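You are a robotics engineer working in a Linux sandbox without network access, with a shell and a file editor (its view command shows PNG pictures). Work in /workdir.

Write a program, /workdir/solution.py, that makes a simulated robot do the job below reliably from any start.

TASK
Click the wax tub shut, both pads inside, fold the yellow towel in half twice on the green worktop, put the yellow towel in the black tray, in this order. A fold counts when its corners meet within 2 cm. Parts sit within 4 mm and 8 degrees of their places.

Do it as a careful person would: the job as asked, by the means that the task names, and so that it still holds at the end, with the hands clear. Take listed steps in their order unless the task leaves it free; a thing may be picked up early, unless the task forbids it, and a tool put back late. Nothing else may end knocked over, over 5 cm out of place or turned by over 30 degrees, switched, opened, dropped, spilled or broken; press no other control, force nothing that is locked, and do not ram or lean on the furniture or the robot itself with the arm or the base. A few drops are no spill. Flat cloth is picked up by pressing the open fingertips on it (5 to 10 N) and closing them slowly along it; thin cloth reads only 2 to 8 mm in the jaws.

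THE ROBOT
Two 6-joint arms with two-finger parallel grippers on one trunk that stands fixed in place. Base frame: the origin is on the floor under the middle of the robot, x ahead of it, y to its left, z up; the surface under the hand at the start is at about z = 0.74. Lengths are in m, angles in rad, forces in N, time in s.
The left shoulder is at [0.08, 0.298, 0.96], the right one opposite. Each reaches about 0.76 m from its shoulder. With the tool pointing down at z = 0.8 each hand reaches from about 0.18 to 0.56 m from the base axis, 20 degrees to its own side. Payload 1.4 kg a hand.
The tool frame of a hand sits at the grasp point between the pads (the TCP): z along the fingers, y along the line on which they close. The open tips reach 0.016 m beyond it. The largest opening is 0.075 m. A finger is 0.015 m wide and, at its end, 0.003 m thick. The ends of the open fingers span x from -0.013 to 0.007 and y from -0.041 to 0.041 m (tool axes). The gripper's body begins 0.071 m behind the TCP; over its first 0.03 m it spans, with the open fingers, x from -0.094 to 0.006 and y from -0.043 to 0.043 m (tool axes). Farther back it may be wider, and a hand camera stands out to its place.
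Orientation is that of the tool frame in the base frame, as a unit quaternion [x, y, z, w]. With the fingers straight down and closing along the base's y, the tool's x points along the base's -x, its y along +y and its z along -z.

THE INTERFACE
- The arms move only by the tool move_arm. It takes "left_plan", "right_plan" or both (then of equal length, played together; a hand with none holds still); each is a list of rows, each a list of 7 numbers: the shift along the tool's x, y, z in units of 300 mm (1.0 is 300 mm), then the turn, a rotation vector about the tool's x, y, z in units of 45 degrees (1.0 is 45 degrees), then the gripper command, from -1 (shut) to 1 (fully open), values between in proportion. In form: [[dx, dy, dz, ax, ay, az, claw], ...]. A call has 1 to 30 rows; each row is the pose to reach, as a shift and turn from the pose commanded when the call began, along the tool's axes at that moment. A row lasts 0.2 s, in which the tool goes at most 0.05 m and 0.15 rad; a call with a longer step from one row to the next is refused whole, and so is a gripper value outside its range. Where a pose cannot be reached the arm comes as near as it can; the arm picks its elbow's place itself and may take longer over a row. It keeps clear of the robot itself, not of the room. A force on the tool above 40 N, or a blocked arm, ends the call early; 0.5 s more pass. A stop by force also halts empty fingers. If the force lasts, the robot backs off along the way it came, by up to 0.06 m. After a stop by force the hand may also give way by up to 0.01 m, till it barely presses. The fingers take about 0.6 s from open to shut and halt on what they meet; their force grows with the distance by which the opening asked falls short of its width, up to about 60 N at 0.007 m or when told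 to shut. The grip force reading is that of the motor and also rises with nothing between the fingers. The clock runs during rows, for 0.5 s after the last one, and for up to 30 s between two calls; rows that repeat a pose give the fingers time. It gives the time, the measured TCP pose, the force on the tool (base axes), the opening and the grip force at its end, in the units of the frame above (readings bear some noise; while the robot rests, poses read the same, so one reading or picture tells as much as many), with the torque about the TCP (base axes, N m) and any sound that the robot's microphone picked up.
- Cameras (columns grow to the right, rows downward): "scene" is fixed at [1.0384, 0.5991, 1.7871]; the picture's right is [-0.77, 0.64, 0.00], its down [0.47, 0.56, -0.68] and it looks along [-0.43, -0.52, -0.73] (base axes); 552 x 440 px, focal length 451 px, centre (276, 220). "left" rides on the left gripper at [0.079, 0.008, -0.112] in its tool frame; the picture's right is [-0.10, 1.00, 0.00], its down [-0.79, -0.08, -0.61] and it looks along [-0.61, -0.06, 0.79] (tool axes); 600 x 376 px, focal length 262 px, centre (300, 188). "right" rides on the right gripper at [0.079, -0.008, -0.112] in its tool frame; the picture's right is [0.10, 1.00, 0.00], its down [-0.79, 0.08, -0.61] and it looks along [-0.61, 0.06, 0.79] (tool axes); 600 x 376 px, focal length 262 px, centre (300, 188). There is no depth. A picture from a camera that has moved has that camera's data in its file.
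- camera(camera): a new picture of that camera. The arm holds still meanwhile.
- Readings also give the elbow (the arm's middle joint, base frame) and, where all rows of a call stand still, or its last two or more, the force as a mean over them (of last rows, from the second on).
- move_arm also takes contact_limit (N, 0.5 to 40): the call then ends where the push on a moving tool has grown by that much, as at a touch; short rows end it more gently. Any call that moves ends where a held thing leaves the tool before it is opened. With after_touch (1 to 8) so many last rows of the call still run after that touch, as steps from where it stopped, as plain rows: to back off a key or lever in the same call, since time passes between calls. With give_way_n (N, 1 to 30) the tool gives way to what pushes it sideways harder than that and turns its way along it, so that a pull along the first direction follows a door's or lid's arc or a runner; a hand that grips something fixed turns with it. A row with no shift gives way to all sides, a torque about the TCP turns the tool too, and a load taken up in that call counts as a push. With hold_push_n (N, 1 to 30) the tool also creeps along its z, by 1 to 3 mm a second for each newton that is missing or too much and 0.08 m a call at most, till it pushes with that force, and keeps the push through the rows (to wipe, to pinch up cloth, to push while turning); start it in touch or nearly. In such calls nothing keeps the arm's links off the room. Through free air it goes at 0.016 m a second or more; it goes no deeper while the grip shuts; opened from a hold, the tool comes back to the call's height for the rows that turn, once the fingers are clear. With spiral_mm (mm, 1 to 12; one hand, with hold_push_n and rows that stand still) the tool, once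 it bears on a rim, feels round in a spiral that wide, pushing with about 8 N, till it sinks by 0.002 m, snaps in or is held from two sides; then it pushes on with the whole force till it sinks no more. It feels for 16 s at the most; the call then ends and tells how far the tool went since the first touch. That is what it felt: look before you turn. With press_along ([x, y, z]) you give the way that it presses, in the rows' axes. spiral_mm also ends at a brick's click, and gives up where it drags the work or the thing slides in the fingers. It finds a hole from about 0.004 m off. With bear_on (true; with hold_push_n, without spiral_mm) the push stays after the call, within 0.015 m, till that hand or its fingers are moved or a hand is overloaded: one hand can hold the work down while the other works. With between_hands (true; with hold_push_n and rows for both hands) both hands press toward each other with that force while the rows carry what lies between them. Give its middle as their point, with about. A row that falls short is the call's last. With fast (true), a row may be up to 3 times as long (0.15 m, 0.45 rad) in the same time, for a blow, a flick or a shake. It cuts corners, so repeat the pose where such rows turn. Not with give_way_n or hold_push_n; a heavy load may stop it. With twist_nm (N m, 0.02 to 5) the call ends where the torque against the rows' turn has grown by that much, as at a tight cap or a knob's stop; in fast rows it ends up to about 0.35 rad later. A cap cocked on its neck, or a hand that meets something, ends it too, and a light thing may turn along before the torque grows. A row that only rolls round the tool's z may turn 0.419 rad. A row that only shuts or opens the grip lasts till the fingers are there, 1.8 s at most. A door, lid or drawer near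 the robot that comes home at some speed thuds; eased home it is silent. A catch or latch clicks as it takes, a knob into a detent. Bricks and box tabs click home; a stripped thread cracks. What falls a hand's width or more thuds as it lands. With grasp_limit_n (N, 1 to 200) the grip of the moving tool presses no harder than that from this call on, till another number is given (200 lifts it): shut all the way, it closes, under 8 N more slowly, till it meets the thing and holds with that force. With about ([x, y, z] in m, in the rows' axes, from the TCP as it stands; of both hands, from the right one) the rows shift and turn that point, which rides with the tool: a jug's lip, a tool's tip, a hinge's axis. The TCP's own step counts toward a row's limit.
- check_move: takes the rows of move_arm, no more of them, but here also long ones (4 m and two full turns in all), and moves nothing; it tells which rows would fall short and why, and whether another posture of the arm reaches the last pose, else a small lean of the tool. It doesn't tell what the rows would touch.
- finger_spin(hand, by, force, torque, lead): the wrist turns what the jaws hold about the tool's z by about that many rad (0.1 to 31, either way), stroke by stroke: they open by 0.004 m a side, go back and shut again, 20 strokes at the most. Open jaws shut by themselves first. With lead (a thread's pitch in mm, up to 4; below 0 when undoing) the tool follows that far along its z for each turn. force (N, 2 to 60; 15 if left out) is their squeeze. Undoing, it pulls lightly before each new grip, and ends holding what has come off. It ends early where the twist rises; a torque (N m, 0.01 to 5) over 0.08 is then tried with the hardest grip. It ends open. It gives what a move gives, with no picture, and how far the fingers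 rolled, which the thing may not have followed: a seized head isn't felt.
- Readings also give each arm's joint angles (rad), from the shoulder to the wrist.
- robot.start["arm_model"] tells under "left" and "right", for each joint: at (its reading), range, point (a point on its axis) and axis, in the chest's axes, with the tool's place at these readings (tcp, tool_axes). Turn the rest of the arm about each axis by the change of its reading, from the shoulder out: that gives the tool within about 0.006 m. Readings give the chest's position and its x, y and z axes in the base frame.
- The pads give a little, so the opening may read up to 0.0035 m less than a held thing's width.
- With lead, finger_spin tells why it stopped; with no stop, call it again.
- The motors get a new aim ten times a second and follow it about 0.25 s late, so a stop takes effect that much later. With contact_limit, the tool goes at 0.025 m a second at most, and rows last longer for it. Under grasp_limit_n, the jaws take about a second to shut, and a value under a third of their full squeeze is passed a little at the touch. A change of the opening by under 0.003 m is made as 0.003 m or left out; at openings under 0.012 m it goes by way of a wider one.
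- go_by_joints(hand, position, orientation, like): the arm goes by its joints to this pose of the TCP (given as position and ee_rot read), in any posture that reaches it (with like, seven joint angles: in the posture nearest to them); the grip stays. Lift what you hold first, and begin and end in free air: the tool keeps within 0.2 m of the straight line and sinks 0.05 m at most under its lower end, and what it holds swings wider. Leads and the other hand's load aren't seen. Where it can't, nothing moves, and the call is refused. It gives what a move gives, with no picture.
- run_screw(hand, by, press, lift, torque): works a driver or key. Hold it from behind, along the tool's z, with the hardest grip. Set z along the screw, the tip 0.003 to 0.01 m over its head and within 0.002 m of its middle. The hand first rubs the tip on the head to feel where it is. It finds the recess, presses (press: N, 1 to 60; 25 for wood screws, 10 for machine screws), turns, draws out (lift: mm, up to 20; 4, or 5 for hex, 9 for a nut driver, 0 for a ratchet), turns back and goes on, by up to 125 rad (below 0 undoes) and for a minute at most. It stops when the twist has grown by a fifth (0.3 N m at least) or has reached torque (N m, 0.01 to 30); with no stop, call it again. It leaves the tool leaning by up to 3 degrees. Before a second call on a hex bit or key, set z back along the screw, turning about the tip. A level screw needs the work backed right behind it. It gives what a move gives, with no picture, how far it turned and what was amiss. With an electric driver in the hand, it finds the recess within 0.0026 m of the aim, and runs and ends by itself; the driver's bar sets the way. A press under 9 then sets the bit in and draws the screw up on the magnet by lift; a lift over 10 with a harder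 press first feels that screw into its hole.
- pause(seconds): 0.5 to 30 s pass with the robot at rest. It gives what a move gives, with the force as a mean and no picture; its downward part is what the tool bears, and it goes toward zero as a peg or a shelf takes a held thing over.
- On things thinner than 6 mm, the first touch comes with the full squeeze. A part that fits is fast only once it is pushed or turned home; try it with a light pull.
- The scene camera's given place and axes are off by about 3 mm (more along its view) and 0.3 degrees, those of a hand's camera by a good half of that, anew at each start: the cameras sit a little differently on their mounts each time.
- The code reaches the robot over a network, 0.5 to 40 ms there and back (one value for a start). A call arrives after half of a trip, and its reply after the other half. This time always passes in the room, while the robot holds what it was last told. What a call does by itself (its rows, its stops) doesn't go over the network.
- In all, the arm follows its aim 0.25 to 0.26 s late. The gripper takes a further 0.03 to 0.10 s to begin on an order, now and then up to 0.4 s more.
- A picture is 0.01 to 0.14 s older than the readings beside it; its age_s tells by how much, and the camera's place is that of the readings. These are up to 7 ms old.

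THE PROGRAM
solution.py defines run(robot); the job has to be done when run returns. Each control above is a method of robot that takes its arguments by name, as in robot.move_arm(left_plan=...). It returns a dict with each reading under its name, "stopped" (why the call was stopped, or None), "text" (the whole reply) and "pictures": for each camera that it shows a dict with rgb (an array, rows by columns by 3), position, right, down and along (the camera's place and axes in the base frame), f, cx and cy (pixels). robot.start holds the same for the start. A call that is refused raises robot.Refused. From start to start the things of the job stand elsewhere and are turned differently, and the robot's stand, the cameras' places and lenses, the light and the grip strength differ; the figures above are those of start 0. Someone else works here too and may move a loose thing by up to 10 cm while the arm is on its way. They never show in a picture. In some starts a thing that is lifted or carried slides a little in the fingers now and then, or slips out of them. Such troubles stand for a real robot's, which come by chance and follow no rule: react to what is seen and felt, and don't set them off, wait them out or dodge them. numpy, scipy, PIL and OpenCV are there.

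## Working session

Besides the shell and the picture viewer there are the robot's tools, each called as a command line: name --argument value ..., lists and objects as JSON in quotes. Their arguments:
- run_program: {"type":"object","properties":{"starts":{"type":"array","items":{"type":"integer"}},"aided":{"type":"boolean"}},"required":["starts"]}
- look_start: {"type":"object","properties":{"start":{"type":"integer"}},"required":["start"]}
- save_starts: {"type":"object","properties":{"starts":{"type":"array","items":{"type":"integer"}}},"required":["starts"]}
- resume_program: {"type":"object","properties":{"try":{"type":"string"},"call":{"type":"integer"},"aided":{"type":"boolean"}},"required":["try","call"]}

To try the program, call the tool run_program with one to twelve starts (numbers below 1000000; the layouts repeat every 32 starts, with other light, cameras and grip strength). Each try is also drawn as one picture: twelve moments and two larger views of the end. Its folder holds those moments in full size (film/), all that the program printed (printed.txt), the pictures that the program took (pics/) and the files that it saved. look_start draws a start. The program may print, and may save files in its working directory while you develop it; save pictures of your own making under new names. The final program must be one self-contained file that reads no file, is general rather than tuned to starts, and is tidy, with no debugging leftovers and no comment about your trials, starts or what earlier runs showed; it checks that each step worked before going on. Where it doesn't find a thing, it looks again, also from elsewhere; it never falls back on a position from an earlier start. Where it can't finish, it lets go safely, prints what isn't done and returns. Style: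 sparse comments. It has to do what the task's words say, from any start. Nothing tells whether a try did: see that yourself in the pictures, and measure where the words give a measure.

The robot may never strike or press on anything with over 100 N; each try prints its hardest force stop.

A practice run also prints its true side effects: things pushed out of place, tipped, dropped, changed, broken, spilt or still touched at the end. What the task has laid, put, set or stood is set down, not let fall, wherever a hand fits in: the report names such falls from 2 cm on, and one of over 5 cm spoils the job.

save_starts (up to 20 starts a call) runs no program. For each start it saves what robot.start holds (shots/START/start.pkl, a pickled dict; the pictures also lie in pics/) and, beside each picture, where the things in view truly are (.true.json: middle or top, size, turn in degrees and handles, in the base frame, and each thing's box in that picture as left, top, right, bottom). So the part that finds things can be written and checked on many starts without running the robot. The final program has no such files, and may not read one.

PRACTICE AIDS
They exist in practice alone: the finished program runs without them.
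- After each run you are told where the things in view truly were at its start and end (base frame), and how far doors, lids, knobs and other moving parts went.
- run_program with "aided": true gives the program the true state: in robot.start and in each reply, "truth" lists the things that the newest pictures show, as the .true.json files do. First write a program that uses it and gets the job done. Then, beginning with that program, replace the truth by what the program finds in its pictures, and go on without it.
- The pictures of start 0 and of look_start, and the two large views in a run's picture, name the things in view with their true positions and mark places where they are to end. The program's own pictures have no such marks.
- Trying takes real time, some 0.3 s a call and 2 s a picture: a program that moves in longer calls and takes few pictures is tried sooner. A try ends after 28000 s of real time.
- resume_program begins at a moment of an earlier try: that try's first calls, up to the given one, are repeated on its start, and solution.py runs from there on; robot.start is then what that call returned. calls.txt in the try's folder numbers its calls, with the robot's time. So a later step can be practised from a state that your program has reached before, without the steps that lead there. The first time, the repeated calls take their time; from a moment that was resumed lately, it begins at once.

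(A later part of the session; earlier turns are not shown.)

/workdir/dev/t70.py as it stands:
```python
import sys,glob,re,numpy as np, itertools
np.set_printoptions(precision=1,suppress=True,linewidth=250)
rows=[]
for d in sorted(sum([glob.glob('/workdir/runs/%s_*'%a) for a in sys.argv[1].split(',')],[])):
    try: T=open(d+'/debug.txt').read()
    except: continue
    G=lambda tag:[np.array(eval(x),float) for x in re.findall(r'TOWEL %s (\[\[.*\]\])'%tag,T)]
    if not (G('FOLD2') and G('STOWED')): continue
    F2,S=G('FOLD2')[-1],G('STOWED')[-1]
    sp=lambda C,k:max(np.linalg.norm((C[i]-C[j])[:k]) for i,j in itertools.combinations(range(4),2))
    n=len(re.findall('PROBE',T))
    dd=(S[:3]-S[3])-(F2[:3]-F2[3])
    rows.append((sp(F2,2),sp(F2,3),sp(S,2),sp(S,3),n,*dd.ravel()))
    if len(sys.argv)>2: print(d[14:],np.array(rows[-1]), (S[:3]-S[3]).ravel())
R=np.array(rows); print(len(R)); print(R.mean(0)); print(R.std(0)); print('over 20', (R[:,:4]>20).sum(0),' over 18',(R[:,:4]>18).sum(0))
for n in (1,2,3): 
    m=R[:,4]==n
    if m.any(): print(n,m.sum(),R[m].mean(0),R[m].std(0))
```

run_program --starts '[694,695,696,697,698,699,700,701,702,703,704,705]' --aided true

```text
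start 694: the program ran to its end; ended at 296 s after 280 calls; force stops 0; side effects: none; picture: runs/186_start694/film.png
truly, at the start (base frame, m): wax tub middle [0.308, 0.513, 0.772], turned -179.0 degrees; wax pad middle [0.348, 0.246, 0.748], turned 36.0 degrees; wax pad middle [0.491, 0.424, 0.748], turned 131.0 degrees; tub lid middle [0.335, 0.374, 0.747], turned -47.0 degrees; yellow towel middle [0.431, 0.003, 0.744], its own corners [[0.233, 0.148, 0.744], [0.276, -0.192, 0.743], [0.631, -0.151, 0.745], [0.584, 0.202, 0.744]], 98% lying open; green worktop top [0.502, 0.0, 0.74], turned -90.0 degrees; black tray top [0.36, -0.35, 0.744], turned -90.0 degrees; black tray middle [0.36, -0.35, 0.76], turned -90.0 degrees
truly, at the end (base frame, m): wax tub middle [0.307, 0.512, 0.772], turned -178.0 degrees; tub lid middle [0.307, 0.512, 0.799], turned -20.0 degrees; yellow towel middle [0.366, -0.353, 0.756], its own corners [[0.437, -0.257, 0.752], [0.439, -0.252, 0.757], [0.442, -0.264, 0.766], [0.438, -0.257, 0.747]], 26% lying open; green worktop top [0.502, 0.0, 0.74], turned -90.0 degrees; black tray top [0.36, -0.35, 0.744], turned -90.0 degrees; black tray middle [0.36, -0.35, 0.76], turned -90.0 degrees

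start 695: the program ran to its end; ended at 292 s after 272 calls; force stops 0; side effects: none; picture: runs/186_start695/film.png
truly, at the start (base frame, m): wax tub middle [0.305, 0.269, 0.772], turned 70.0 degrees; wax pad middle [0.513, 0.287, 0.748], turned 16.0 degrees; wax pad middle [0.473, 0.436, 0.748], turned 115.0 degrees; tub lid middle [0.309, 0.426, 0.747], turned -157.0 degrees; yellow towel middle [0.521, 0.004, 0.744], its own corners [[0.313, 0.134, 0.744], [0.381, -0.202, 0.743], [0.731, -0.135, 0.745], [0.659, 0.213, 0.744]], 98% lying open; green worktop top [0.552, 0.0, 0.74], turned -90.0 degrees; black tray top [0.41, -0.35, 0.744], turned -90.0 degrees; black tray middle [0.41, -0.35, 0.76], turned -90.0 degrees
truly, at the end (base frame, m): wax tub middle [0.361, 0.323, 0.772], turned 69.0 degrees; tub lid middle [0.361, 0.323, 0.799], turned 179.0 degrees; yellow towel middle [0.414, -0.358, 0.756], its own corners [[0.49, -0.265, 0.752], [0.487, -0.256, 0.757], [0.494, -0.274, 0.763], [0.489, -0.265, 0.747]], 26% lying open; green worktop top [0.552, 0.0, 0.74], turned -90.0 degrees; black tray top [0.41, -0.35, 0.744], turned -90.0 degrees; black tray middle [0.41, -0.35, 0.76], turned -90.0 degrees

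start 696: the program ran to its end; ended at 285 s after 285 calls; force stops 0; side effects: none; picture: runs/186_start696/film.png
truly, at the start (base frame, m): wax tub middle [0.499, 0.211, 0.772], turned -107.0 degrees; wax pad middle [0.4, 0.306, 0.748], turned -57.0 degrees; wax pad middle [0.279, 0.285, 0.748], turned 52.0 degrees; tub lid middle [0.35, 0.464, 0.747], turned 10.0 degrees; yellow towel middle [0.448, -0.032, 0.744], its own corners [[0.251, 0.113, 0.744], [0.293, -0.227, 0.743], [0.647, -0.186, 0.745], [0.601, 0.167, 0.744]], 98% lying open; green worktop top [0.552, -0.05, 0.74], turned -90.0 degrees; black tray top [0.41, -0.4, 0.744], turned -90.0 degrees
truly, at the end (base frame, m): wax tub middle [0.498, 0.21, 0.772], turned -108.0 degrees; tub lid middle [0.498, 0.21, 0.799], turned 7.0 degrees; yellow towel middle [0.41, -0.404, 0.756], its own corners [[0.482, -0.308, 0.752], [0.485, -0.304, 0.756], [0.493, -0.322, 0.764], [0.483, -0.309, 0.747]], 27% lying open; green worktop top [0.552, -0.05, 0.74], turned -90.0 degrees; black tray top [0.41, -0.4, 0.744], turned -90.0 degrees; black tray middle [0.41, -0.4, 0.76], turned -90.0 degrees

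start 697: the program ran to its end; ended at 294 s after 299 calls; force stops 0; side effects: none; picture: runs/186_start697/film.png
truly, at the start (base frame, m): wax tub middle [0.28, 0.436, 0.772], turned 178.0 degrees; wax pad middle [0.26, 0.353, 0.748], turned -156.0 degrees; wax pad middle [0.463, 0.279, 0.748], turned 74.0 degrees; tub lid middle [0.328, 0.258, 0.747], turned -83.0 degrees; yellow towel middle [0.516, -0.026, 0.744], its own corners [[0.319, 0.121, 0.744], [0.36, -0.22, 0.743], [0.715, -0.181, 0.745], [0.67, 0.172, 0.744]], 97% lying open; green worktop top [0.552, -0.05, 0.74], turned -90.0 degrees; black tray top [0.41, -0.4, 0.744], turned -90.0 degrees
truly, at the end (base frame, m): wax tub middle [0.279, 0.436, 0.772], turned 178.0 degrees; tub lid middle [0.279, 0.436, 0.799], turned -42.0 degrees; yellow towel middle [0.412, -0.41, 0.756], its own corners [[0.49, -0.323, 0.752], [0.493, -0.313, 0.753], [0.497, -0.327, 0.764], [0.49, -0.322, 0.747]], 27% lying open; green worktop top [0.552, -0.05, 0.74], turned -90.0 degrees; black tray top [0.41, -0.4, 0.744], turned -90.0 degrees; black tray middle [0.41, -0.4, 0.76], turned -90.0 degrees

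start 698: the program ran to its end; ended at 310 s after 291 calls; force stops 0; side effects: none; picture: runs/186_start698/film.png
truly, at the start (base frame, m): wax tub middle [0.566, 0.531, 0.772], turned 18.0 degrees; wax pad middle [0.428, 0.481, 0.748], turned -167.0 degrees; wax pad middle [0.462, 0.326, 0.748], turned 41.0 degrees; tub lid middle [0.33, 0.576, 0.747], turned -132.0 degrees; yellow towel middle [0.452, 0.058, 0.744], its own corners [[0.254, 0.202, 0.744], [0.298, -0.138, 0.743], [0.652, -0.095, 0.745], [0.604, 0.258, 0.744]], 98% lying open; green worktop top [0.552, 0.05, 0.74], turned -90.0 degrees; black tray top [0.41, -0.3, 0.744], turned -90.0 degrees; black tray middle [0.41, -0.3, 0.76], turned -90.0 degrees
truly, at the end (base frame, m): wax tub middle [0.567, 0.526, 0.772], turned 17.0 degrees; tub lid middle [0.567, 0.526, 0.799], turned -168.0 degrees; yellow towel middle [0.416, -0.306, 0.756], its own corners [[0.493, -0.217, 0.752], [0.497, -0.209, 0.757], [0.5, -0.223, 0.764], [0.494, -0.216, 0.747]], 26% lying open; green worktop top [0.552, 0.05, 0.74], turned -90.0 degrees; black tray top [0.41, -0.3, 0.744], turned -90.0 degrees; black tray middle [0.41, -0.3, 0.76], turned -90.0 degrees

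start 699: the program ran to its end; ended at 310 s after 283 calls; force stops 0; side effects: none; picture: runs/186_start699/film.png
truly, at the start (base frame, m): wax tub middle [0.435, 0.223, 0.772], turned -26.0 degrees; wax pad middle [0.321, 0.062, 0.748], turned -19.0 degrees; wax pad middle [0.578, 0.117, 0.748], turned -74.0 degrees; tub lid middle [0.398, 0.321, 0.747], turned 70.0 degrees; yellow towel middle [0.509, -0.138, 0.744], its own corners [[0.297, -0.015, 0.744], [0.376, -0.349, 0.743], [0.724, -0.269, 0.745], [0.639, 0.076, 0.744]], 98% lying open; green worktop top [0.552, -0.15, 0.74], turned -90.0 degrees; black tray top [0.41, -0.5, 0.744], turned -90.0 degrees; red tray middle [0.31, 0.76, 0.753], turned -90.0 degrees
truly, at the end (base frame, m): wax tub middle [0.434, 0.223, 0.772], turned -26.0 degrees; tub lid middle [0.434, 0.223, 0.799], turned 35.0 degrees; yellow towel middle [0.412, -0.506, 0.756], its own corners [[0.495, -0.419, 0.752], [0.494, -0.411, 0.758], [0.504, -0.429, 0.762], [0.497, -0.419, 0.747]], 26% lying open; green worktop top [0.552, -0.15, 0.74], turned -90.0 degrees; black tray top [0.41, -0.5, 0.744], turned -90.0 degrees; black tray middle [0.41, -0.5, 0.76], turned -90.0 degrees

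start 700: the program ran to its end; ended at 292 s after 272 calls; force stops 0; side effects: none; picture: runs/186_start700/film.png
truly, at the start (base frame, m): wax tub middle [0.417, 0.421, 0.772], turned 35.0 degrees; wax pad middle [0.484, 0.191, 0.748], turned 110.0 degrees; wax pad middle [0.418, 0.279, 0.748], turned -163.0 degrees; tub lid middle [0.345, 0.186, 0.747], turned -46.0 degrees; yellow towel middle [0.435, -0.071, 0.744], its own corners [[0.223, 0.053, 0.744], [0.301, -0.281, 0.743], [0.649, -0.203, 0.745], [0.566, 0.143, 0.744]], 98% lying open; green worktop top [0.552, -0.1, 0.74], turned -90.0 degrees; black tray top [0.41, -0.45, 0.744], turned -90.0 degrees
truly, at the end (base frame, m): wax tub middle [0.345, 0.418, 0.772], turned 37.0 degrees; tub lid middle [0.345, 0.418, 0.799], turned -1.0 degrees; yellow towel middle [0.415, -0.455, 0.756], its own corners [[0.494, -0.369, 0.752], [0.492, -0.355, 0.752], [0.501, -0.369, 0.763], [0.495, -0.368, 0.747]], 27% lying open; green worktop top [0.552, -0.1, 0.74], turned -90.0 degrees; black tray top [0.41, -0.45, 0.744], turned -90.0 degrees; black tray middle [0.41, -0.45, 0.76], turned -90.0 degrees

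start 701: the program ran to its end; ended at 279 s after 282 calls; force stops 0; side effects: none; picture: runs/186_start701/film.png
truly, at the start (base frame, m): wax tub middle [0.272, 0.275, 0.772], turned 92.0 degrees; wax pad middle [0.361, 0.343, 0.748], turned -69.0 degrees; wax pad middle [0.405, 0.44, 0.748], turned 161.0 degrees; tub lid middle [0.303, 0.457, 0.747], turned -2.0 degrees; yellow towel middle [0.467, 0.083, 0.744], its own corners [[0.27, 0.229, 0.744], [0.311, -0.111, 0.743], [0.666, -0.072, 0.745], [0.621, 0.281, 0.744]], 98% lying open; green worktop top [0.502, 0.05, 0.74], turned -90.0 degrees; black tray top [0.36, -0.3, 0.744], turned -90.0 degrees; black tray middle [0.36, -0.3, 0.76], turned -90.0 degrees
truly, at the end (base frame, m): wax tub middle [0.271, 0.275, 0.772], turned 92.0 degrees; tub lid middle [0.271, 0.275, 0.799], turned -41.0 degrees; yellow towel middle [0.361, -0.308, 0.756], its own corners [[0.433, -0.21, 0.752], [0.434, -0.207, 0.757], [0.441, -0.22, 0.764], [0.431, -0.21, 0.747]], 26% lying open; green worktop top [0.502, 0.05, 0.74], turned -90.0 degrees; black tray top [0.36, -0.3, 0.744], turned -90.0 degrees; black tray middle [0.36, -0.3, 0.76], turned -90.0 degrees

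start 702: the program ran to its end; ended at 301 s after 258 calls; force stops 0; side effects: none; picture: runs/186_start702/film.png
truly, at the start (base frame, m): wax tub middle [0.39, 0.443, 0.772], turned 144.0 degrees; wax pad middle [0.443, 0.244, 0.748], turned -154.0 degrees; wax pad middle [0.509, 0.466, 0.748], turned -168.0 degrees; tub lid middle [0.354, 0.268, 0.747], turned 89.0 degrees; yellow towel middle [0.463, 0.004, 0.744], its own corners [[0.264, 0.147, 0.744], [0.31, -0.193, 0.743], [0.664, -0.148, 0.745], [0.613, 0.205, 0.744]], 98% lying open; green worktop top [0.552, 0.0, 0.74], turned -90.0 degrees; black tray top [0.41, -0.35, 0.744], turned -90.0 degrees
truly, at the end (base frame, m): wax tub middle [0.391, 0.443, 0.772], turned 145.0 degrees; tub lid middle [0.391, 0.443, 0.799], turned 119.0 degrees; yellow towel middle [0.411, -0.365, 0.757], its own corners [[0.489, -0.281, 0.752], [0.491, -0.269, 0.756], [0.5, -0.281, 0.763], [0.491, -0.277, 0.747]], 26% lying open; green worktop top [0.552, 0.0, 0.74], turned -90.0 degrees; black tray top [0.41, -0.35, 0.744], turned -90.0 degrees; black tray middle [0.41, -0.35, 0.76], turned -90.0 degrees

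start 703: the program ran to its end; ended at 311 s after 277 calls; force stops 0; side effects: none; picture: runs/186_start703/film.png
truly, at the start (base frame, m): wax tub middle [0.368, 0.225, 0.772], turned -10.0 degrees; wax pad middle [0.62, 0.329, 0.748], turned -20.0 degrees; wax pad middle [0.517, 0.229, 0.748], turned 91.0 degrees; tub lid middle [0.566, 0.424, 0.747], turned 30.0 degrees; yellow towel middle [0.558, -0.002, 0.744], its own corners [[0.361, 0.144, 0.744], [0.402, -0.197, 0.743], [0.757, -0.157, 0.745], [0.711, 0.196, 0.744]], 98% lying open; green worktop top [0.652, -0.05, 0.74], turned -90.0 degrees; black tray top [0.51, -0.4, 0.744], turned -90.0 degrees
truly, at the end (base frame, m): wax tub middle [0.368, 0.226, 0.772], turned -10.0 degrees; tub lid middle [0.368, 0.226, 0.799], turned 3.0 degrees; yellow towel middle [0.513, -0.412, 0.756], its own corners [[0.597, -0.338, 0.752], [0.597, -0.317, 0.748], [0.605, -0.33, 0.762], [0.596, -0.333, 0.747]], 27% lying open; green worktop top [0.652, -0.05, 0.74], turned -90.0 degrees; black tray top [0.51, -0.4, 0.744], turned -90.0 degrees; black tray middle [0.51, -0.4, 0.76], turned -90.0 degrees

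start 704: the program ran to its end; ended at 312 s after 272 calls; force stops 0; side effects: none; picture: runs/186_start704/film.png
truly, at the start (base frame, m): wax tub middle [0.521, 0.421, 0.772], turned -122.0 degrees; wax pad middle [0.546, 0.19, 0.748], turned -23.0 degrees; wax pad middle [0.328, 0.356, 0.748], turned 1.0 degrees; tub lid middle [0.442, 0.222, 0.747], turned 128.0 degrees; yellow towel middle [0.498, -0.047, 0.744], its own corners [[0.304, 0.104, 0.744], [0.338, -0.238, 0.743], [0.693, -0.206, 0.745], [0.656, 0.147, 0.744]], 97% lying open; green worktop top [0.602, -0.05, 0.74], turned -90.0 degrees; black tray top [0.46, -0.4, 0.744], turned -90.0 degrees
truly, at the end (base frame, m): wax tub middle [0.52, 0.42, 0.772], turned -122.0 degrees; tub lid middle [0.52, 0.42, 0.799], turned 43.0 degrees; yellow towel middle [0.461, -0.409, 0.756], its own corners [[0.536, -0.316, 0.752], [0.535, -0.309, 0.755], [0.542, -0.325, 0.767], [0.537, -0.317, 0.747]], 27% lying open; green worktop top [0.602, -0.05, 0.74], turned -90.0 degrees; black tray top [0.46, -0.4, 0.744], turned -90.0 degrees; black tray middle [0.46, -0.4, 0.76], turned -90.0 degrees

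start 705: the program ran to its end; ended at 284 s after 259 calls; force stops 0; side effects: none; picture: runs/186_start705/film.png
truly, at the start (base frame, m): wax tub middle [0.474, 0.49, 0.772], turned -164.0 degrees; wax pad middle [0.36, 0.364, 0.748], turned -97.0 degrees; wax pad middle [0.516, 0.244, 0.748], turned 112.0 degrees; tub lid middle [0.497, 0.383, 0.747], turned -170.0 degrees; yellow towel middle [0.548, 0.026, 0.744], its own corners [[0.344, 0.162, 0.744], [0.402, -0.176, 0.743], [0.754, -0.119, 0.745], [0.692, 0.231, 0.744]], 98% lying open; green worktop top [0.652, 0.0, 0.74], turned -90.0 degrees; black tray top [0.51, -0.35, 0.744], turned -90.0 degrees
truly, at the end (base frame, m): wax tub middle [0.545, 0.425, 0.772], turned -174.0 degrees; tub lid middle [0.545, 0.425, 0.799], turned 174.0 degrees; yellow towel middle [0.509, -0.351, 0.756], its own corners [[0.579, -0.252, 0.753], [0.574, -0.246, 0.757], [0.581, -0.26, 0.765], [0.582, -0.254, 0.747]], 26% lying open; green worktop top [0.652, 0.0, 0.74], turned -90.0 degrees; black tray top [0.51, -0.35, 0.744], turned -90.0 degrees; black tray middle [0.51, -0.35, 0.76], turned -90.0 degrees
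```

```bash
cd /workdir && python3 dev/t60.py 186; python3 dev/t70.py 186 v; wc -l src/*.py
```

```text
12
Ax1 -1.8(2.0) Ay1 -1.8(1.9) Az1 7.2(1.3) Bx1 -0.6(4.1) By1 10.5(1.3) Bz1 12.1(3.7) Ax2 -1.6(2.6) Ay2 -1.6(1.6) Az2 5.3(0.5) Bx2 -2.6(3.4) By2 5.9(4.6) Bz2 7.5(3.5) Cx2 -1.0(3.6) Cy2 -5.4(4.6) Cz2 18.7(2.6) Ax -0.7(1.4) Ay -0.7(1.9) Az 5.1(0.3) Bx -0.4(3.2) By 8.2(3.3) Bz 8.2(2.8) Cx 6.4(3.0) Cy -6.4(4.1) Cz 16.9(1.4) gy2 11.3(2.6) gy 14.7(2.2) gx2 -1.6(3.3) gx -6.8(2.2)
gy2 = -1.28 By1 +24.67   res 1.9
gy2 = -1.39 By1 -0.22 Cy2 +24.66   res 1.6
gy = -0.67 By1 +21.75   res 2.0
gy = +0.59 gy2 +8.08   res 1.6
gy = -0.85 By1 -0.36 Cy +21.33   res 1.3
gx = +0.38 Bx1 -6.60   res 1.6
gx = +0.43 gx2 -6.13   res 1.7
Cx = +0.67 Cx2 +0.17 Bx1 +7.17   res 2.2
Bx = +0.93 Cx2 +0.70 Bx1 +0.92   res 1.9
Cy = +0.79 Cy2 -2.16   res 1.9
Cz = -0.11 Cy +16.21   res 1.4
Cz2 = -0.18 Cy2 +17.69   res 2.4
Ay = +0.51 Ay1 +0.26   res 1.7
Ay = +0.37 Ay1 -0.29 By +2.39   res 1.4
By1 = +0.12 Ay1 +10.73   res 1.3
186_start694 [ 9.2 25.3 12.4 20.6  1.   2.   1.   0.   7.   3.   0.   8.   0.  -5. ] [-1.  0.  5.  1.  5. 10.  4. -7. 19.]
186_start695 [15.5 20.6 19.3 20.2  1.   0.   2.   0.   3.   4.   4.   6.   1.  -2. ] [ 1.  0.  5. -2.  9. 10.  5. -9. 16.]
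186_start696 [15.  23.3 19.7 23.6  1.   0.   2.   0.   1.   2.  -1.   9.  -1.  -3. ] [ -1.   1.   5.   2.   5.   9.  10. -13.  17.]
186_start697 [12.  18.5 14.6 19.1  1.   0.   2.   0.   2.   1.   0.   5.  -1.  -1. ] [ 0. -1.  5.  3.  9.  6.  7. -5. 17.]
186_start698 [10.2 21.2 14.3 19.3  1.   2.  -3.   0.   1.   0.   1.   6.  -4.  -4. ] [-1. -1.  5.  3.  7. 10.  6. -7. 17.]
186_start699 [15.  17.3 20.6 21.   1.  -1.   2.  -1.   2.   4.   0.   0.  -5.   0. ] [ -2.   0.   5.  -3.   8.  11.   7. -10.  15.]
186_start700 [15.2 19.5 16.6 19.9  1.   2.   3.   0.   6.   3.   3.   7.   0.   0. ] [-1. -1.  5. -3. 13.  5.  6. -1. 16.]
186_start701 [14.8 24.1 14.8 22.1  1.  -2.   1.   0.   1.   5.   0.   3.   3.  -2. ] [  2.   0.   5.   3.   3.  10.  10. -10.  17.]
186_start702 [ 9.8 16.1 15.  18.8  1.   5.   1.  -1.   3.   4.  -1.   9.  -2.   0. ] [-2. -4.  5.  0.  8.  9.  9. -4. 16.]
186_start703 [19.7 20.6 21.  21.4  1.   2.  -2.  -1.  10.   1.   1.  13.   0.  -1. ] [ 1. -5.  5.  1. 16.  1.  9.  3. 15.]
186_start704 [11.4 21.6 17.5 22.1  1.   0.   2.   0.   4.   1.   3.   8.  -4.  -1. ] [-1.  1.  5. -2.  8.  8.  5. -8. 20.]
186_start705 [ 9.2 22.  15.7 19.   1.  -2.   3.   0.  -3.   7.  -1.   5.   1.  -2. ] [-3.  2.  6. -8.  8. 10. -1. -6. 18.]
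12
[13.1 20.9 16.8 20.6  1.   0.7  1.2 -0.2  3.1  2.9  0.8  6.6 -1.  -1.8]
[3.1 2.6 2.7 1.4 0.  1.9 1.8 0.4 3.2 1.9 1.6 3.1 2.3 1.5]
over 20 [0 8 2 7]  over 18 [ 1 10  4 12]
1 12 [13.1 20.9 16.8 20.6  1.   0.7  1.2 -0.2  3.1  2.9  0.8  6.6 -1.  -1.8] [3.1 2.6 2.7 1.4 0.  1.9 1.8 0.4 3.2 1.9 1.6 3.1 2.3 1.5]
  348 src/a_core.py
  418 src/b_vision.py
  393 src/c_tub.py
  367 src/d_towel.py
   27 src/e_survey.py
   35 src/f_lid.py
   23 src/f_main.py
   33 src/f_near.py
   11 src/f_room.py
   26 src/f_room2.py
   13 src/f_second.py
    8 src/f_skew.py
   10 src/f_stow.py
   34 src/f_stroke.py
   15 src/f_tub.py
   26 src/f_wedge.py
   21 src/f_wedge2.py
   20 src/g_final.py
 1828 total
```

```bash
cd /workdir && cat src/d_towel.py
```

```text
class Hold:
    """A hand's hold on an edge of the cloth; inward leads from that edge across the cloth."""

    def __init__(self, arm, edge, inward, yaw, bite, tilt=0.0):
        self.arm, self.edge, self.inward, self.yaw = arm, edge, inward, yaw
        self.opening, self.tilt, self.pitch = bite + 0.006, tilt, 0.0
        self.grip, self.target, self.radius, self.flat = None, None, None, 0.0

    def facing(self, tilt):
        return rot(np.cross(way(self.yaw), UP) * self.pitch) @ facing(self.yaw, tilt, heading(self.inward))

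    def pose(self, p):
        toward = heading(self.inward) if self.inward[0] > 0.7 else self.arm.bearing(p)
        return p, self.arm.leaning(p, self.facing(self.tilt), toward)

    def suit(self, places):
        """Leans the hand forward, for the whole of the hold, till it gets to these places at their tilts."""
        for self.pitch in np.radians(np.arange(0, 25, 4)):
            if all(self.arm.bend(p, self.facing(tilt)) > 0.8 for p, tilt in places):
                break

    def over(self, height):
        """The pose with the outer fingertip so high above the worktop, just outside the edge."""
        jaws = self.inward * np.cos(self.tilt) + UP * np.sin(self.tilt)
        return self.pose(at(self.edge - self.inward * 0.006, TABLE + height) + jaws * self.opening / 2)

    def arc(self, half, degrees):
        """A pose on the arc round the place where the fold is to lie; midway it is flatter, so the cloth stays slack."""
        angle = np.radians(degrees)
        hinge = at(self.target - self.inward * half, TABLE)
        radius = self.radius * (1 - self.flat * max(np.sin(2 * angle) - 0.3, 0) / 0.7)
        return self.pose(hinge + radius * (self.inward * np.cos(angle) + UP * np.sin(angle)))


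class Towel:
    """Both hands fold the near edge onto the far one; the right folds the strip and draws it into the tray."""

    def __init__(self, rig, tub):
        self.rig, self.tub = rig, tub
        self.size = None
        self.holds = []
        self.tries = 0

    def find(self, layers):
        """The towel's corners, if it lies flat in so many layers."""
        def corners_in(view):
            corners = towel_corners(view, TABLE + 0.004 * layers)
            if corners is None:
                return None
            sides = np.linalg.norm(corners - np.roll(corners, -1, 0), axis=1)
            size = sides[1:].mean() if layers == 1 else self.size
            expected = size / np.array([1 + (layers > 2), 1 + (layers > 1)] * 2)
            debug('find', mm(corners[:, :2]).tolist(), mm(sides - expected))
            tw(self.rig)
            if size > 0.2 and np.all(np.abs(sides - expected - 0.004 * layers) < 0.032 + 0.002 * layers):
                self.size = size
                return corners

        return self.rig.seek(corners_in, "towel, flat and square,")

    def approach(self, holds, locate):
        """Comes down over the edges; locate(hold, view, slack) tells where a hand's edge really is."""
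        rig, slack = self.rig, min(0.03 + 0.01 * self.tries, 0.07)
        for height in (0.08, 0.045, 0.045, 0.045):
            rig.move({h.arm: [h.over(height)] for h in holds}, opening=holds[0].opening)
            shifts = []
            for hold in holds:
                edge = locate(hold, rig.look(hold.arm), slack)
                debug('approach', hold.arm.name, mm(hold.edge), edge is not None and mm(edge))
                if edge is None or norm(edge[:2] - hold.edge[:2]) > slack:
                    raise Again("the towel isn't where it was seen")
                shifts.append(norm(edge[:2] - hold.edge[:2]))
                hold.edge = edge
            if height < 0.05 and max(shifts) < 0.009:
                return
        raise Again("the towel's edge can't be made out")

    def gather(self, holds, opening):
        """Works the jaws slowly over to an opening while the fingertips press on the cloth."""
        rig, arms = self.rig, [hold.arm for hold in holds]
        for _ in range(4):
            rig.play({arm: [(rig.bearing_on(arm, -7 * UP), arm.opening)] * 2 for arm in arms})
            show(rig, 'pressed', arms)
            # The jaws take no step under 3 mm without opening first.
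            steps = int(np.clip(min(abs(opening - arm.opening) for arm in arms) / 0.0033, 1, 16 if holds[0].tilt else 8))
            plans = {}
            for hold, arm in zip(holds, arms):
                # A tilted hand has to sink as it shuts, to keep its outer finger down.
                change = opening - arm.opening
                rise = np.linalg.pinv(arm.fk(arm.q)[2]) @ np.r_[UP * np.sin(hold.tilt) * change / 2, 0, 0, 0]
                plans[arm] = [(arm.sent + rise * t, arm.opening + change * t) for t in np.arange(1, steps + 1) / steps]
            if not rig.play(plans, grasp_limit_n=200) or any(abs(opening - arm.width) < 0.012 for arm in arms):
                break
            for arm in arms:
                arm.opening = arm.width

    def pinch(self, holds, layers):
        """Sets one finger on the cloth and the other on the worktop beside it, presses, shuts them slowly and lifts."""
        rig, arms, height = self.rig, [hold.arm for hold in holds], 0.016 + 0.004 * layers
        rig.move({h.arm: [h.over(height)] for h in holds}, step=0.012)
        rig.settle({h.arm: h.over(height)[0] for h in holds}, across=0.0015, height=0.005)
        rig.move({h.arm: [h.over(-0.002)] for h in holds}, step=0.005)
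        if any(arm.p[2] > TABLE + 0.025 for arm in arms):
            raise Again("a finger has landed on something")
        self.holds = holds
        for hold in holds:
            hold.grip = hold.arm.p
        self.gather(holds, 0.0)
        rig.grip(arms, 0.0, rows=1)
        show(rig, 'shut', arms)
        # Jaws that a stop has halted squeeze again only on a changed order.
        halted = [arm for arm in arms if arm.squeeze < 15]
        if halted:
            rig.play({arm: [(arm.motor, opening) for opening in (0.004, 0.0, 0.0)] for arm in halted})
            show(rig, 'resqueezed', arms)
        widths = LEAST_WIDTHS[layers]
        if any(arm.width < widths[min(self.tries, len(widths)) - 1] for arm in arms):
            # Opened the way they were shut, the fingers put the layers back as they lay.
            for arm in arms:
                arm.opening = max(arm.width, 0.012)
            self.gather(holds, holds[0].opening)
            self.holds = []
            rig.move({h.arm: [h.pose(at(h.arm.p, TABLE + 0.1))] for h in holds})
            shots(rig, 'UNDONE', arms, False)
            raise Again("the jaws hold too few layers")
        self.carry({arm: [(at(arm.p, TABLE + 0.04), arm.R)] for arm in arms}, step=0.012)
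        shots(rig, 'lift', arms, False)
        if any(arm.width < widths[-1] for arm in arms):
            raise Again("a layer has slipped")

    def carry(self, paths, step=0.02, hold=1):
        """Moves with the cloth in hand."""
        for _ in range(3):
            stop = self.rig.move(paths, step=step, hold=hold)
            if any(arm.width < 0.0012 for arm in paths):
                raise Again("the towel has slipped")
            if not stop:
                return
            paths = {arm: path[-1:] for arm, path in paths.items()}
        raise Again("the hand is held up")

    def let_go(self):
        """Lowers what the hands hold, opens them and lifts them clear."""
        rig, holds, self.holds = self.rig, self.holds, []
        if holds:
            rig.move({h.arm: [h.pose(at(h.arm.p, TABLE + 0.02))] for h in holds}, step=0.012, contact_limit=12)
            rig.grip([h.arm for h in holds], holds[0].opening, rows=2)
            rig.move({h.arm: [h.pose(at(h.arm.p, TABLE + 0.1))] for h in holds})

    def corner(self, arm, guess, normals):
        """A corner that lies on the worktop and its edges' normals, as the scene camera or else the hand sees them."""
        for camera in (None, arm):
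            found = find_corner(self.rig.look(camera).towel_border(guess[2]), guess, normals, 0.12, 0.05)
            debug('corner', 'hand' if camera else 'scene', arm.name, found and mm(found[0]))
            if found:
                return found
        raise Again("a far corner can't be seen")

    def far_edge(self, hold, layers, view, half=0.07):
        return rounded_edge(view, hold.target + way(hold.yaw) * 0.04, hold.inward, 0.0025 * layers, half, 0.02)

    def overhang(self, hold, layers):
        """How far the held edge would lie beyond the opposite one, reckoned from where the fold is; None if that is hidden."""
        probe = hold.target + way(hold.yaw) * 0.04 - hold.inward * self.size / 2
        for camera in (hold.arm, None):
            view, half = self.rig.look(camera), 0.07 if camera or layers > 1 else 0.15
            far = self.far_edge(hold, layers, view, half)
            fold = rounded_edge(view, probe, -hold.inward, 0.01 * layers - 0.003, half, 0.04)
            if far is not None and fold is not None:
                debug('overhang', hold.arm.name, [round(1000 * (self.size - 2 * (far - fold) @ hold.inward)), 'h' if camera else 's'], 'radius', mm(hold.radius))
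                return self.size - 2 * (far - fold) @ hold.inward
        return None

    def lay(self, holds, layers, aim):
        """Lays the held edge on the opposite one, and lays it anew while its overhang is clearly off the aim."""
        half, angles = self.size / 2, (42, 22, 7 + 2 * layers)
        self.carry({h.arm: [h.arc(half, angle) for angle in (90, 65, 42)] for h in holds})
        for hold in holds:
            far = self.far_edge(hold, layers, self.rig.look(hold.arm))
            debug('refine', hold.arm.name, layers, far is not None and mm((far - hold.target) @ hold.inward))
            tw(self.rig, 'refine')
            if far is not None:
                hold.target = hold.target + hold.inward * 0.7 * ((far - hold.target) @ hold.inward)
        for tries_left in range(2, -1, -1):
            self.carry({h.arm: [h.arc(half, angle) for angle in angles] for h in holds})
            debug('miss', [mm(h.arm.p - h.arc(half, angles[-1])[0]).tolist() for h in holds])
            self.rig.settle({h.arm: h.arc(half, angles[-1])[0] for h in holds}, height=0.006, tries=3)
            debug('left', [mm(h.arm.p - h.arc(half, angles[-1])[0]).tolist() for h in holds])
            overs = [self.overhang(hold, layers) for hold in holds]
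            show(self.rig, 'laid', [h.arm for h in holds])
            tw(self.rig, 'laid')
            misses = [0 if over is None or abs(over - aim) < 0.012 else over - aim for over in overs]
            if not tries_left or not any(misses):
                return
            # A fold rolls on when it is pulled, but goes back only when it is lifted.
            back = (25, 45, 75, 100, 65) if max(misses) > 0 else (25,)
            self.carry({h.arm: [h.arc(half, angle) for angle in back] for h in holds}, step=0.025, hold=0)
            for hold, miss in zip(holds, misses):
                hold.radius -= np.clip(0.6 * miss, -0.015, 0.015)

    def first_fold(self):
        rig, inset = self.rig, 0.015
        tray = rig.seek(find_tray, "tray")
        corners = self.find(1)
        scene, half = rig.look(), self.size / 2
        ahead, left = towel_axes(corners)
        holds = [Hold(arm, corner - left * arm.side * inset, ahead, heading(-left * arm.side), 0.03)
                 for arm, corner in zip(rig.arms, corners)]

        def near_corner(hold, view, slack):
            side = left * hold.arm.side
            found = find_corner(view.towel_border(), hold.edge + side * inset, [-ahead, side], 0.1, slack)
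            return found and found[0] - side * inset

        self.approach(holds, near_corner)
        self.pinch(holds, 1)
        # The far edge is drawn within reach, as far as leaves the fold on the worktop and room beside tray and tub.
        far = max(0.49, worktop_edge(scene) + 0.028 + half * (1 + abs(left[0])))
        middle, apart = (holds[0].edge + holds[1].edge) / 2, (holds[0].grip - holds[1].grip) @ left + 0.004
        miss = ((holds[0].grip + holds[1].grip) / 2 - middle) @ left
        middle = middle + ahead * (max(far - 0.25, 0.228 + half * abs(left[0])) - middle[0])
        shifts = [max(0.052 - beside(tray, middle + ahead * 0.17 - left * half), 0.0)]
        tubs = find_round(scene, "lid", TABLE + LID_SEAT) or self.tub.known("tub")
        shifts += [(foot - middle) @ left - half - 0.05 for foot in tubs]
        debug('shifts', mm(shifts))
        middle = middle + left * np.clip(min(shifts), -0.02, 0.04)
        self.carry({h.arm: [h.pose(at(middle + left * h.arm.side * apart / 2, TABLE + 0.17))] for h in holds})
        for hold, flat in zip(holds, (0.12, 0.14)):
            hold.target, hold.radius, hold.flat = at(hold.arm.p + ahead * 0.25, CLOTH), 0.149, flat
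        self.carry({h.arm: [h.arc(half, 90)] for h in holds})
        ends = [self.corner(h.arm, h.target + left * h.arm.side * inset, [ahead, left * h.arm.side])[0] for h in holds]
        tw(rig, 'far')
        left = unit(ends[0] - ends[1])
        # The top layer's right corner is to fall a little short: inside the second fold it gains on the outer one.
        middle = (ends[0] + ends[1]) / 2 + left * (0.004 + miss)
        for hold in holds:
            hold.target = middle + left * hold.arm.side * apart / 2
            hold.inward, hold.yaw = np.cross(left, UP), heading(-left * hold.arm.side)
        self.lay(holds, 1, 0.0)
        self.holds = []
        rig.grip(rig.arms, 0.035, rows=2)
        # The open fingers comb the rolled-up edge flat.
        rig.move({h.arm: [h.pose(at(h.arm.p + h.inward * 0.045, TABLE + 0.027))] for h in holds}, step=0.012)
        rig.move({h.arm: [h.pose(at(h.arm.p - h.inward * 0.04, TABLE + 0.1))] for h in holds})
        shots(rig, 'FOLD1', None, False)

    def take_side(self, hold, back, layers, tray):
        """Takes hold of the right edge, so far back from its far corner."""
        rig, left, ahead = self.rig, hold.inward, way(hold.yaw)
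        room = beside(tray, hold.edge)
        debug('room', mm(room))
        if room < 0.028:
            # Pressed beyond its middle, the towel is drawn along without rucking up.
            p, R = hold.pose(at(hold.edge + left * self.size * 1.2 / layers, TABLE + 0.0025 * layers))
            rig.slide(hold.arm, p, R, left * (0.062 - room), 0.05)
            raise Again("the towel lies too close to the tray")

        def locate(hold, view, slack):
            top = TABLE + 0.0055 * layers
            rim = edge_line(view.towel_border(top), at(hold.edge + ahead * back + left * 0.08, top), ahead)
            edge = edge_line(view.towel_border(TABLE + 0.003 * layers), hold.edge, -left, 0.05, slack)
            return edge and edge[0] + ahead * ((rim[0] - edge[0]) @ ahead - back if rim else 0)

        self.approach([hold], locate)
        self.pinch([hold], layers)

    def second_fold(self):
        rig, arm, half = self.rig, self.rig.right, self.size / 2
        tray, back = rig.seek(find_tray, "tray"), half / 2 - 0.007
        corners = self.find(2)
        ahead, left = towel_axes(corners)
        hold = Hold(arm, corners[2] - ahead * back, left, heading(ahead), 0.042, 0.14)
        crease = rounded_edge(rig.look(), corners[1] + left * 0.05, -ahead, 0.007, 0.045, 0.025)
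        # The left edge is drawn within reach, as far as leaves the fold clear of the tray.
        target = corners[3] - ahead * back - left * 0.02
        while norm((target - arm.base)[:2]) > 0.42 and beside(tray, target) > half + 0.075:
            target = target - left * 0.005
        top, lean = at(target - left * 0.255, TABLE + 0.16), -0.2
        hold.suit([(hold.edge, hold.tilt), (top, 0), (top + left * 0.09, 0), (target - left * 0.04 + UP * 0.02, lean)])
        debug('pitch', np.degrees(hold.pitch))
        self.take_side(hold, back, 2, tray)
        if crease is not None:
            # The two layers' edges needn't be flush; the crease tells where they end on average.
            back += np.clip(half - (hold.grip - crease) @ ahead - back, -0.012, 0.012) / 2
        debug('back', mm(back))
        hold.tilt, hold.target, hold.radius, hold.flat = 0.0, target, 0.1485, 0.1
        rise = at(max(hold.edge, top, key=lambda p: p @ left), TABLE + 0.12)
        self.carry({arm: [hold.pose(rise), hold.pose(top), hold.arc(half, 100)]})
        corner, normals = self.corner(arm, at(target + ahead * back, TABLE + 0.008), [left, ahead])
        tw(rig, 'far')
        left = unit(left + normals[0])
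        ahead = np.cross(left, UP)
        far = rounded_edge(rig.look(), corner - left * 0.05, ahead, 0.003, 0.045, 0.025)
        back += 0.004 if far is None else (corner - far) @ ahead
        debug('back', mm(back))
        hold.target, hold.inward, hold.yaw, hold.tilt = corner - ahead * back, left, heading(ahead), lean
        self.lay([hold], 2, 0.014)
        debug('lean', np.degrees(np.arcsin(arm.R[:, 2] @ hold.inward)))
        self.holds = []
        rig.grip([arm], 0.055, rows=2)
        rig.move({arm: [hold.pose(arm.p + left * 0.01 + UP * 0.03), hold.pose(at(arm.p - left * 0.02, TABLE + 0.12))]}, step=0.015)
        shots(rig, 'FOLD2', [arm], True)

    def stow(self):
        """Takes the stack by its fold; the free edges trail over the tray's rim, so that none of them turns under."""
        rig, arm = self.rig, self.rig.right
        tray = rig.seek(find_tray, "tray")
        corners = self.find(4)
        ahead, left = towel_axes(corners)
        nearer, bite, tilt = STACK_GRIPS[(self.tries - 1) % len(STACK_GRIPS)]
        debug('PROBE', nearer, bite, tilt)
        hold = Hold(arm, (corners[1] + corners[2]) / 2 - ahead * nearer, left, heading(ahead), bite, tilt)

        def way_in(middle, turn):
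            return [middle - way(turn) * 0.022 + way(turn + np.pi / 2) * across + UP * height for across, height in
                    ((0.125, 0.074), (0.05, 0.074), (-0.005, 0.07), (-0.028, 0.058), (-0.042, 0.035))]

        hold.suit([(p, hold.tilt) for p in [hold.edge] + way_in(*tray)])
        self.take_side(hold, self.size / 4 + nearer, 4, tray)
        self.carry({arm: [hold.pose(at(hold.edge + left * 0.01, TABLE + 0.062))]}, step=0.012)
        for part in (slice(0, 3), slice(3, 5)):
            tray = follow_tray(rig.look(), tray)
            hold.yaw, hold.inward = tray[1], way(tray[1] + np.pi / 2)
            self.carry({arm: [hold.pose(p) for p in way_in(*tray)[part]]}, step=0.015)
            shots(rig, 'mid' if part.start else 'over', [arm], False)
        for _ in range(2):
            view = rig.look()
            tray = follow_tray(view, tray)
            trailing = towel_extent(view, tray)[1, 1]
            debug('trailing', mm(trailing))
            if not 0.112 < trailing < 0.2 or beside(tray, arm.p) < 0.05 - TRAY:
                break
            self.carry({arm: [hold.pose(arm.p - hold.inward * min(trailing - 0.1, 0.03))]}, step=0.012)
        self.holds = []
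        rig.grip([arm], 0.04, rows=4)
        rig.move({arm: [hold.pose(at(arm.p, TABLE + 0.14))]}, step=0.015)
        shots(rig, 'STOWED', [arm], True)

    def tuck_in(self):
        """Checks that the towel lies inside the tray; if it lies against a wall, it is slid toward the middle."""
        rig, arm = self.rig, self.rig.right
        for tries_left in range(2, -1, -1):
            middle, turn = tray = rig.seek(find_tray, "tray")
            extent = towel_extent(rig.look(), tray)
            debug('stowed', mm(extent).tolist())
            tw(rig, 'TUCK')
            off = extent.mean(0)
            if np.abs(extent).max() < TRAY / 2 - 0.007 and (norm(off) < 0.025 or not tries_left):
                return
            if not tries_left or not 0.005 < np.abs(off).max() < 0.075:
                raise Trouble("the towel doesn't lie inside the tray")
            shift = np.clip(-off, -0.045, 0.045) @ [way(turn), way(turn + np.pi / 2)]
            p = at(middle, TABLE + 0.018)
            rig.slide(arm, p, arm.leaning(p + shift, facing(turn), arm.bearing(p)), shift, 0.05)

    def do(self, step):
        why = ""
        for self.tries in range(1, 9):
            try:
                return step()
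            except Again as again:
                why = str(again)
                debug('AGAIN', again)
                self.let_go()
        raise Trouble(why)
```

```bash
cd /workdir && ls; ls tries 2>/dev/null | tail -5; ls -d */186_start703 ; ls $(ls -d */186_start703); cat dev/t60.py; cat dev/t70.py
```

```text
__pycache__
dev
mk.sh
pics
runs
shots
solution.py
src
start0
runs/186_start703
calls.txt
debug.txt
film
film.png
log.pkl
pics
printed.txt
solution.py
state_first_fold.pkl
state_second_fold.pkl
state_stow.pkl
state_tuck_in.pkl
import sys,glob,re,numpy as np
np.set_printoptions(precision=2,suppress=True,linewidth=250)
rows=[]
for d in sorted(sum([glob.glob('/workdir/runs/%s_*'%a) for a in sys.argv[1].split(',')],[])):
    try: T=open(d+'/debug.txt').read()
    except: continue
    G=lambda tag:[np.array(eval(x),float) for x in re.findall(r'TOWEL %s (\[\[.*\]\])'%tag,T)]
    if not (G('FOLD1') and G('FOLD2') and G('STOWED')): continue
    F1,F2,S=G('FOLD1')[-1],G('FOLD2')[-1],G('STOWED')[-1]
    l=F1[3,:2]-F1[2,:2]; l/=np.linalg.norm(l); M=np.array([[l[1],-l[0],0],[*l,0],[0,0,1]])
    f1=np.r_[M@(F1[0]-F1[3]),M@(F1[1]-F1[2])]
    rows.append(np.r_[f1,((F2[:3]-F2[3])@M.T).ravel(),(S[:3]-S[3]).ravel()])
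R=np.array(rows)
H='Ax1 Ay1 Az1 Bx1 By1 Bz1 Ax2 Ay2 Az2 Bx2 By2 Bz2 Cx2 Cy2 Cz2 Ax Ay Az Bx By Bz Cx Cy Cz'.split()
V=dict(zip(H,R.T)); V['gy2']=V['By2']-V['Cy2']; V['gy']=V['By']-V['Cy']; V['gx2']=V['Bx2']-V['Cx2']; V['gx']=V['Bx']-V['Cx']
print(len(R)); print(' '.join('%s %.1f(%.1f)'%(k,v.mean(),v.std()) for k,v in V.items()))
def reg(y,xs):
    X=np.c_[np.array([V[x] for x in xs]).T,np.ones(len(R))]; c=np.linalg.lstsq(X,V[y],rcond=None)[0]
    print(y,'=',' '.join('%+.2f %s'%(a,b) for a,b in zip(c,xs+[''])),' res %.1f'%(V[y]-X@c).std())
reg('gy2',['By1']); reg('gy2',['By1','Cy2']); reg('gy',['By1']); reg('gy',['gy2']); reg('gy',['By1','Cy']); reg('gx',['Bx1']); reg('gx',['gx2']); reg('Cx',['Cx2','Bx1']); reg('Bx',['Cx2','Bx1'])
reg('Cy',['Cy2']); reg('Cz',['Cy']); reg('Cz2',['Cy2']); reg('Ay',['Ay1']); reg('Ay',['Ay1','By']); reg('By1',['Ay1'])
import sys,glob,re,numpy as np, itertools
np.set_printoptions(precision=1,suppress=True,linewidth=250)
rows=[]
for d in sorted(sum([glob.glob('/workdir/runs/%s_*'%a) for a in sys.argv[1].split(',')],[])):
    try: T=open(d+'/debug.txt').read()
    except: continue
    G=lambda tag:[np.array(eval(x),float) for x in re.findall(r'TOWEL %s (\[\[.*\]\])'%tag,T)]
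    if not (G('FOLD2') and G('STOWED')): continue
    F2,S=G('FOLD2')[-1],G('STOWED')[-1]
    sp=lambda C,k:max(np.linalg.norm((C[i]-C[j])[:k]) for i,j in itertools.combinations(range(4),2))
    n=len(re.findall('PROBE',T))
    dd=(S[:3]-S[3])-(F2[:3]-F2[3])
    rows.append((sp(F2,2),sp(F2,3),sp(S,2),sp(S,3),n,*dd.ravel()))
    if len(sys.argv)>2: print(d[14:],np.array(rows[-1]), (S[:3]-S[3]).ravel())
R=np.array(rows); print(len(R)); print(R.mean(0)); print(R.std(0)); print('over 20', (R[:,:4]>20).sum(0),' over 18',(R[:,:4]>18).sum(0))
for n in (1,2,3): 
    m=R[:,4]==n
    if m.any(): print(n,m.sum(),R[m].mean(0),R[m].std(0))
```

```bash
cd /workdir && for r in $(seq 160 186); do n=$(ls runs/${r}_*/debug.txt 2>/dev/null | wc -l); if [ $n -gt 0 ]; then echo "== $r $n"; python3 dev/t60.py $r 2>/dev/null | sed -n 2p | sed 's/Az[0-9]* [^ ]* //g; s/Bz[0-9]* [^ ]* //g'; fi; done; diff dev/src_v16/d_towel.py src/d_towel.py && echo same towel
```

```text
== 160 1
== 161 12
Ax1 -0.4(2.7) Ay1 0.1(2.5) Bx1 2.4(4.1) By1 12.7(2.6) Ax2 0.2(2.2) Ay2 0.3(2.5) Bx2 -1.1(4.6) By2 4.9(3.6) Cx2 -2.8(2.0) Cy2 -2.7(3.0) Cz2 18.0(1.1) Ax 0.7(1.8) Ay -0.3(2.9) Bx -0.8(4.3) By 8.2(3.8) Cx 3.9(2.5) Cy -4.5(4.0) Cz 17.0(1.1) gy2 7.7(2.9) gy 12.8(2.3) gx2 1.7(5.5) gx -4.7(2.6)
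== 165 8
== 167 1
== 174 7
== 175 12
== 177 6
Ax1 -1.7(1.5) Ay1 -3.0(1.9) Bx1 3.8(4.5) By1 14.0(4.4) Ax2 -1.3(2.2) Ay2 -2.4(1.6) Bx2 -0.2(2.1) By2 2.4(2.2) Cx2 -1.7(2.5) Cy2 -6.5(4.7) Cz2 19.2(1.7) Ax -0.2(2.8) Ay -2.7(1.6) Bx 0.5(2.8) By 3.8(2.2) Cx 4.2(2.2) Cy -9.8(3.5) Cz 18.5(2.9) gy2 8.9(3.0) gy 13.7(2.6) gx2 1.6(4.0) gx -3.7(3.0)
== 178 6
Ax1 -4.8(3.4) Ay1 -0.4(3.6) Bx1 2.1(6.7) By1 11.7(2.9) Ax2 -3.9(2.3) Ay2 -0.1(3.5) Bx2 -1.2(5.6) By2 5.5(5.2) Cx2 -2.0(3.4) Cy2 -3.7(5.1) Cz2 17.8(2.2) Ax -2.5(1.0) Ay -3.3(3.5) Bx -1.7(5.3) By -6.2(25.7) Cx 3.7(5.5) Cy -15.3(23.8) Cz 11.7(22.2) gy2 9.1(2.4) gy 9.2(3.2) gx2 0.8(6.3) gx -5.3(5.0)
== 180 6
== 181 1
== 182 3
== 184 4
Ax1 -4.0(5.5) Ay1 0.4(1.2) Bx1 1.3(3.4) By1 10.7(2.1) Ax2 -2.7(3.9) Ay2 0.7(1.4) Bx2 -2.7(5.3) By2 4.0(7.4) Cx2 -2.2(2.8) Cy2 -5.3(4.1) Cz2 18.0(1.2) Ax -1.5(1.8) Ay 2.0(1.2) Bx -2.0(3.5) By 8.5(8.4) Cx 4.8(3.8) Cy -4.5(8.1) Cz 17.2(0.4) gy2 9.4(3.5) gy 13.0(1.4) gx2 -0.5(5.3) gx -6.8(1.8)
== 185 12
== 186 12
Ax1 -1.8(2.0) Ay1 -1.8(1.9) Bx1 -0.6(4.1) By1 10.5(1.3) Ax2 -1.6(2.6) Ay2 -1.6(1.6) Bx2 -2.6(3.4) By2 5.9(4.6) Cx2 -1.0(3.6) Cy2 -5.4(4.6) Cz2 18.7(2.6) Ax -0.7(1.4) Ay -0.7(1.9) Bx -0.4(3.2) By 8.2(3.3) Cx 6.4(3.0) Cy -6.4(4.1) Cz 16.9(1.4) gy2 11.3(2.6) gy 14.7(2.2) gx2 -1.6(3.3) gx -6.8(2.2)
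same towel
```

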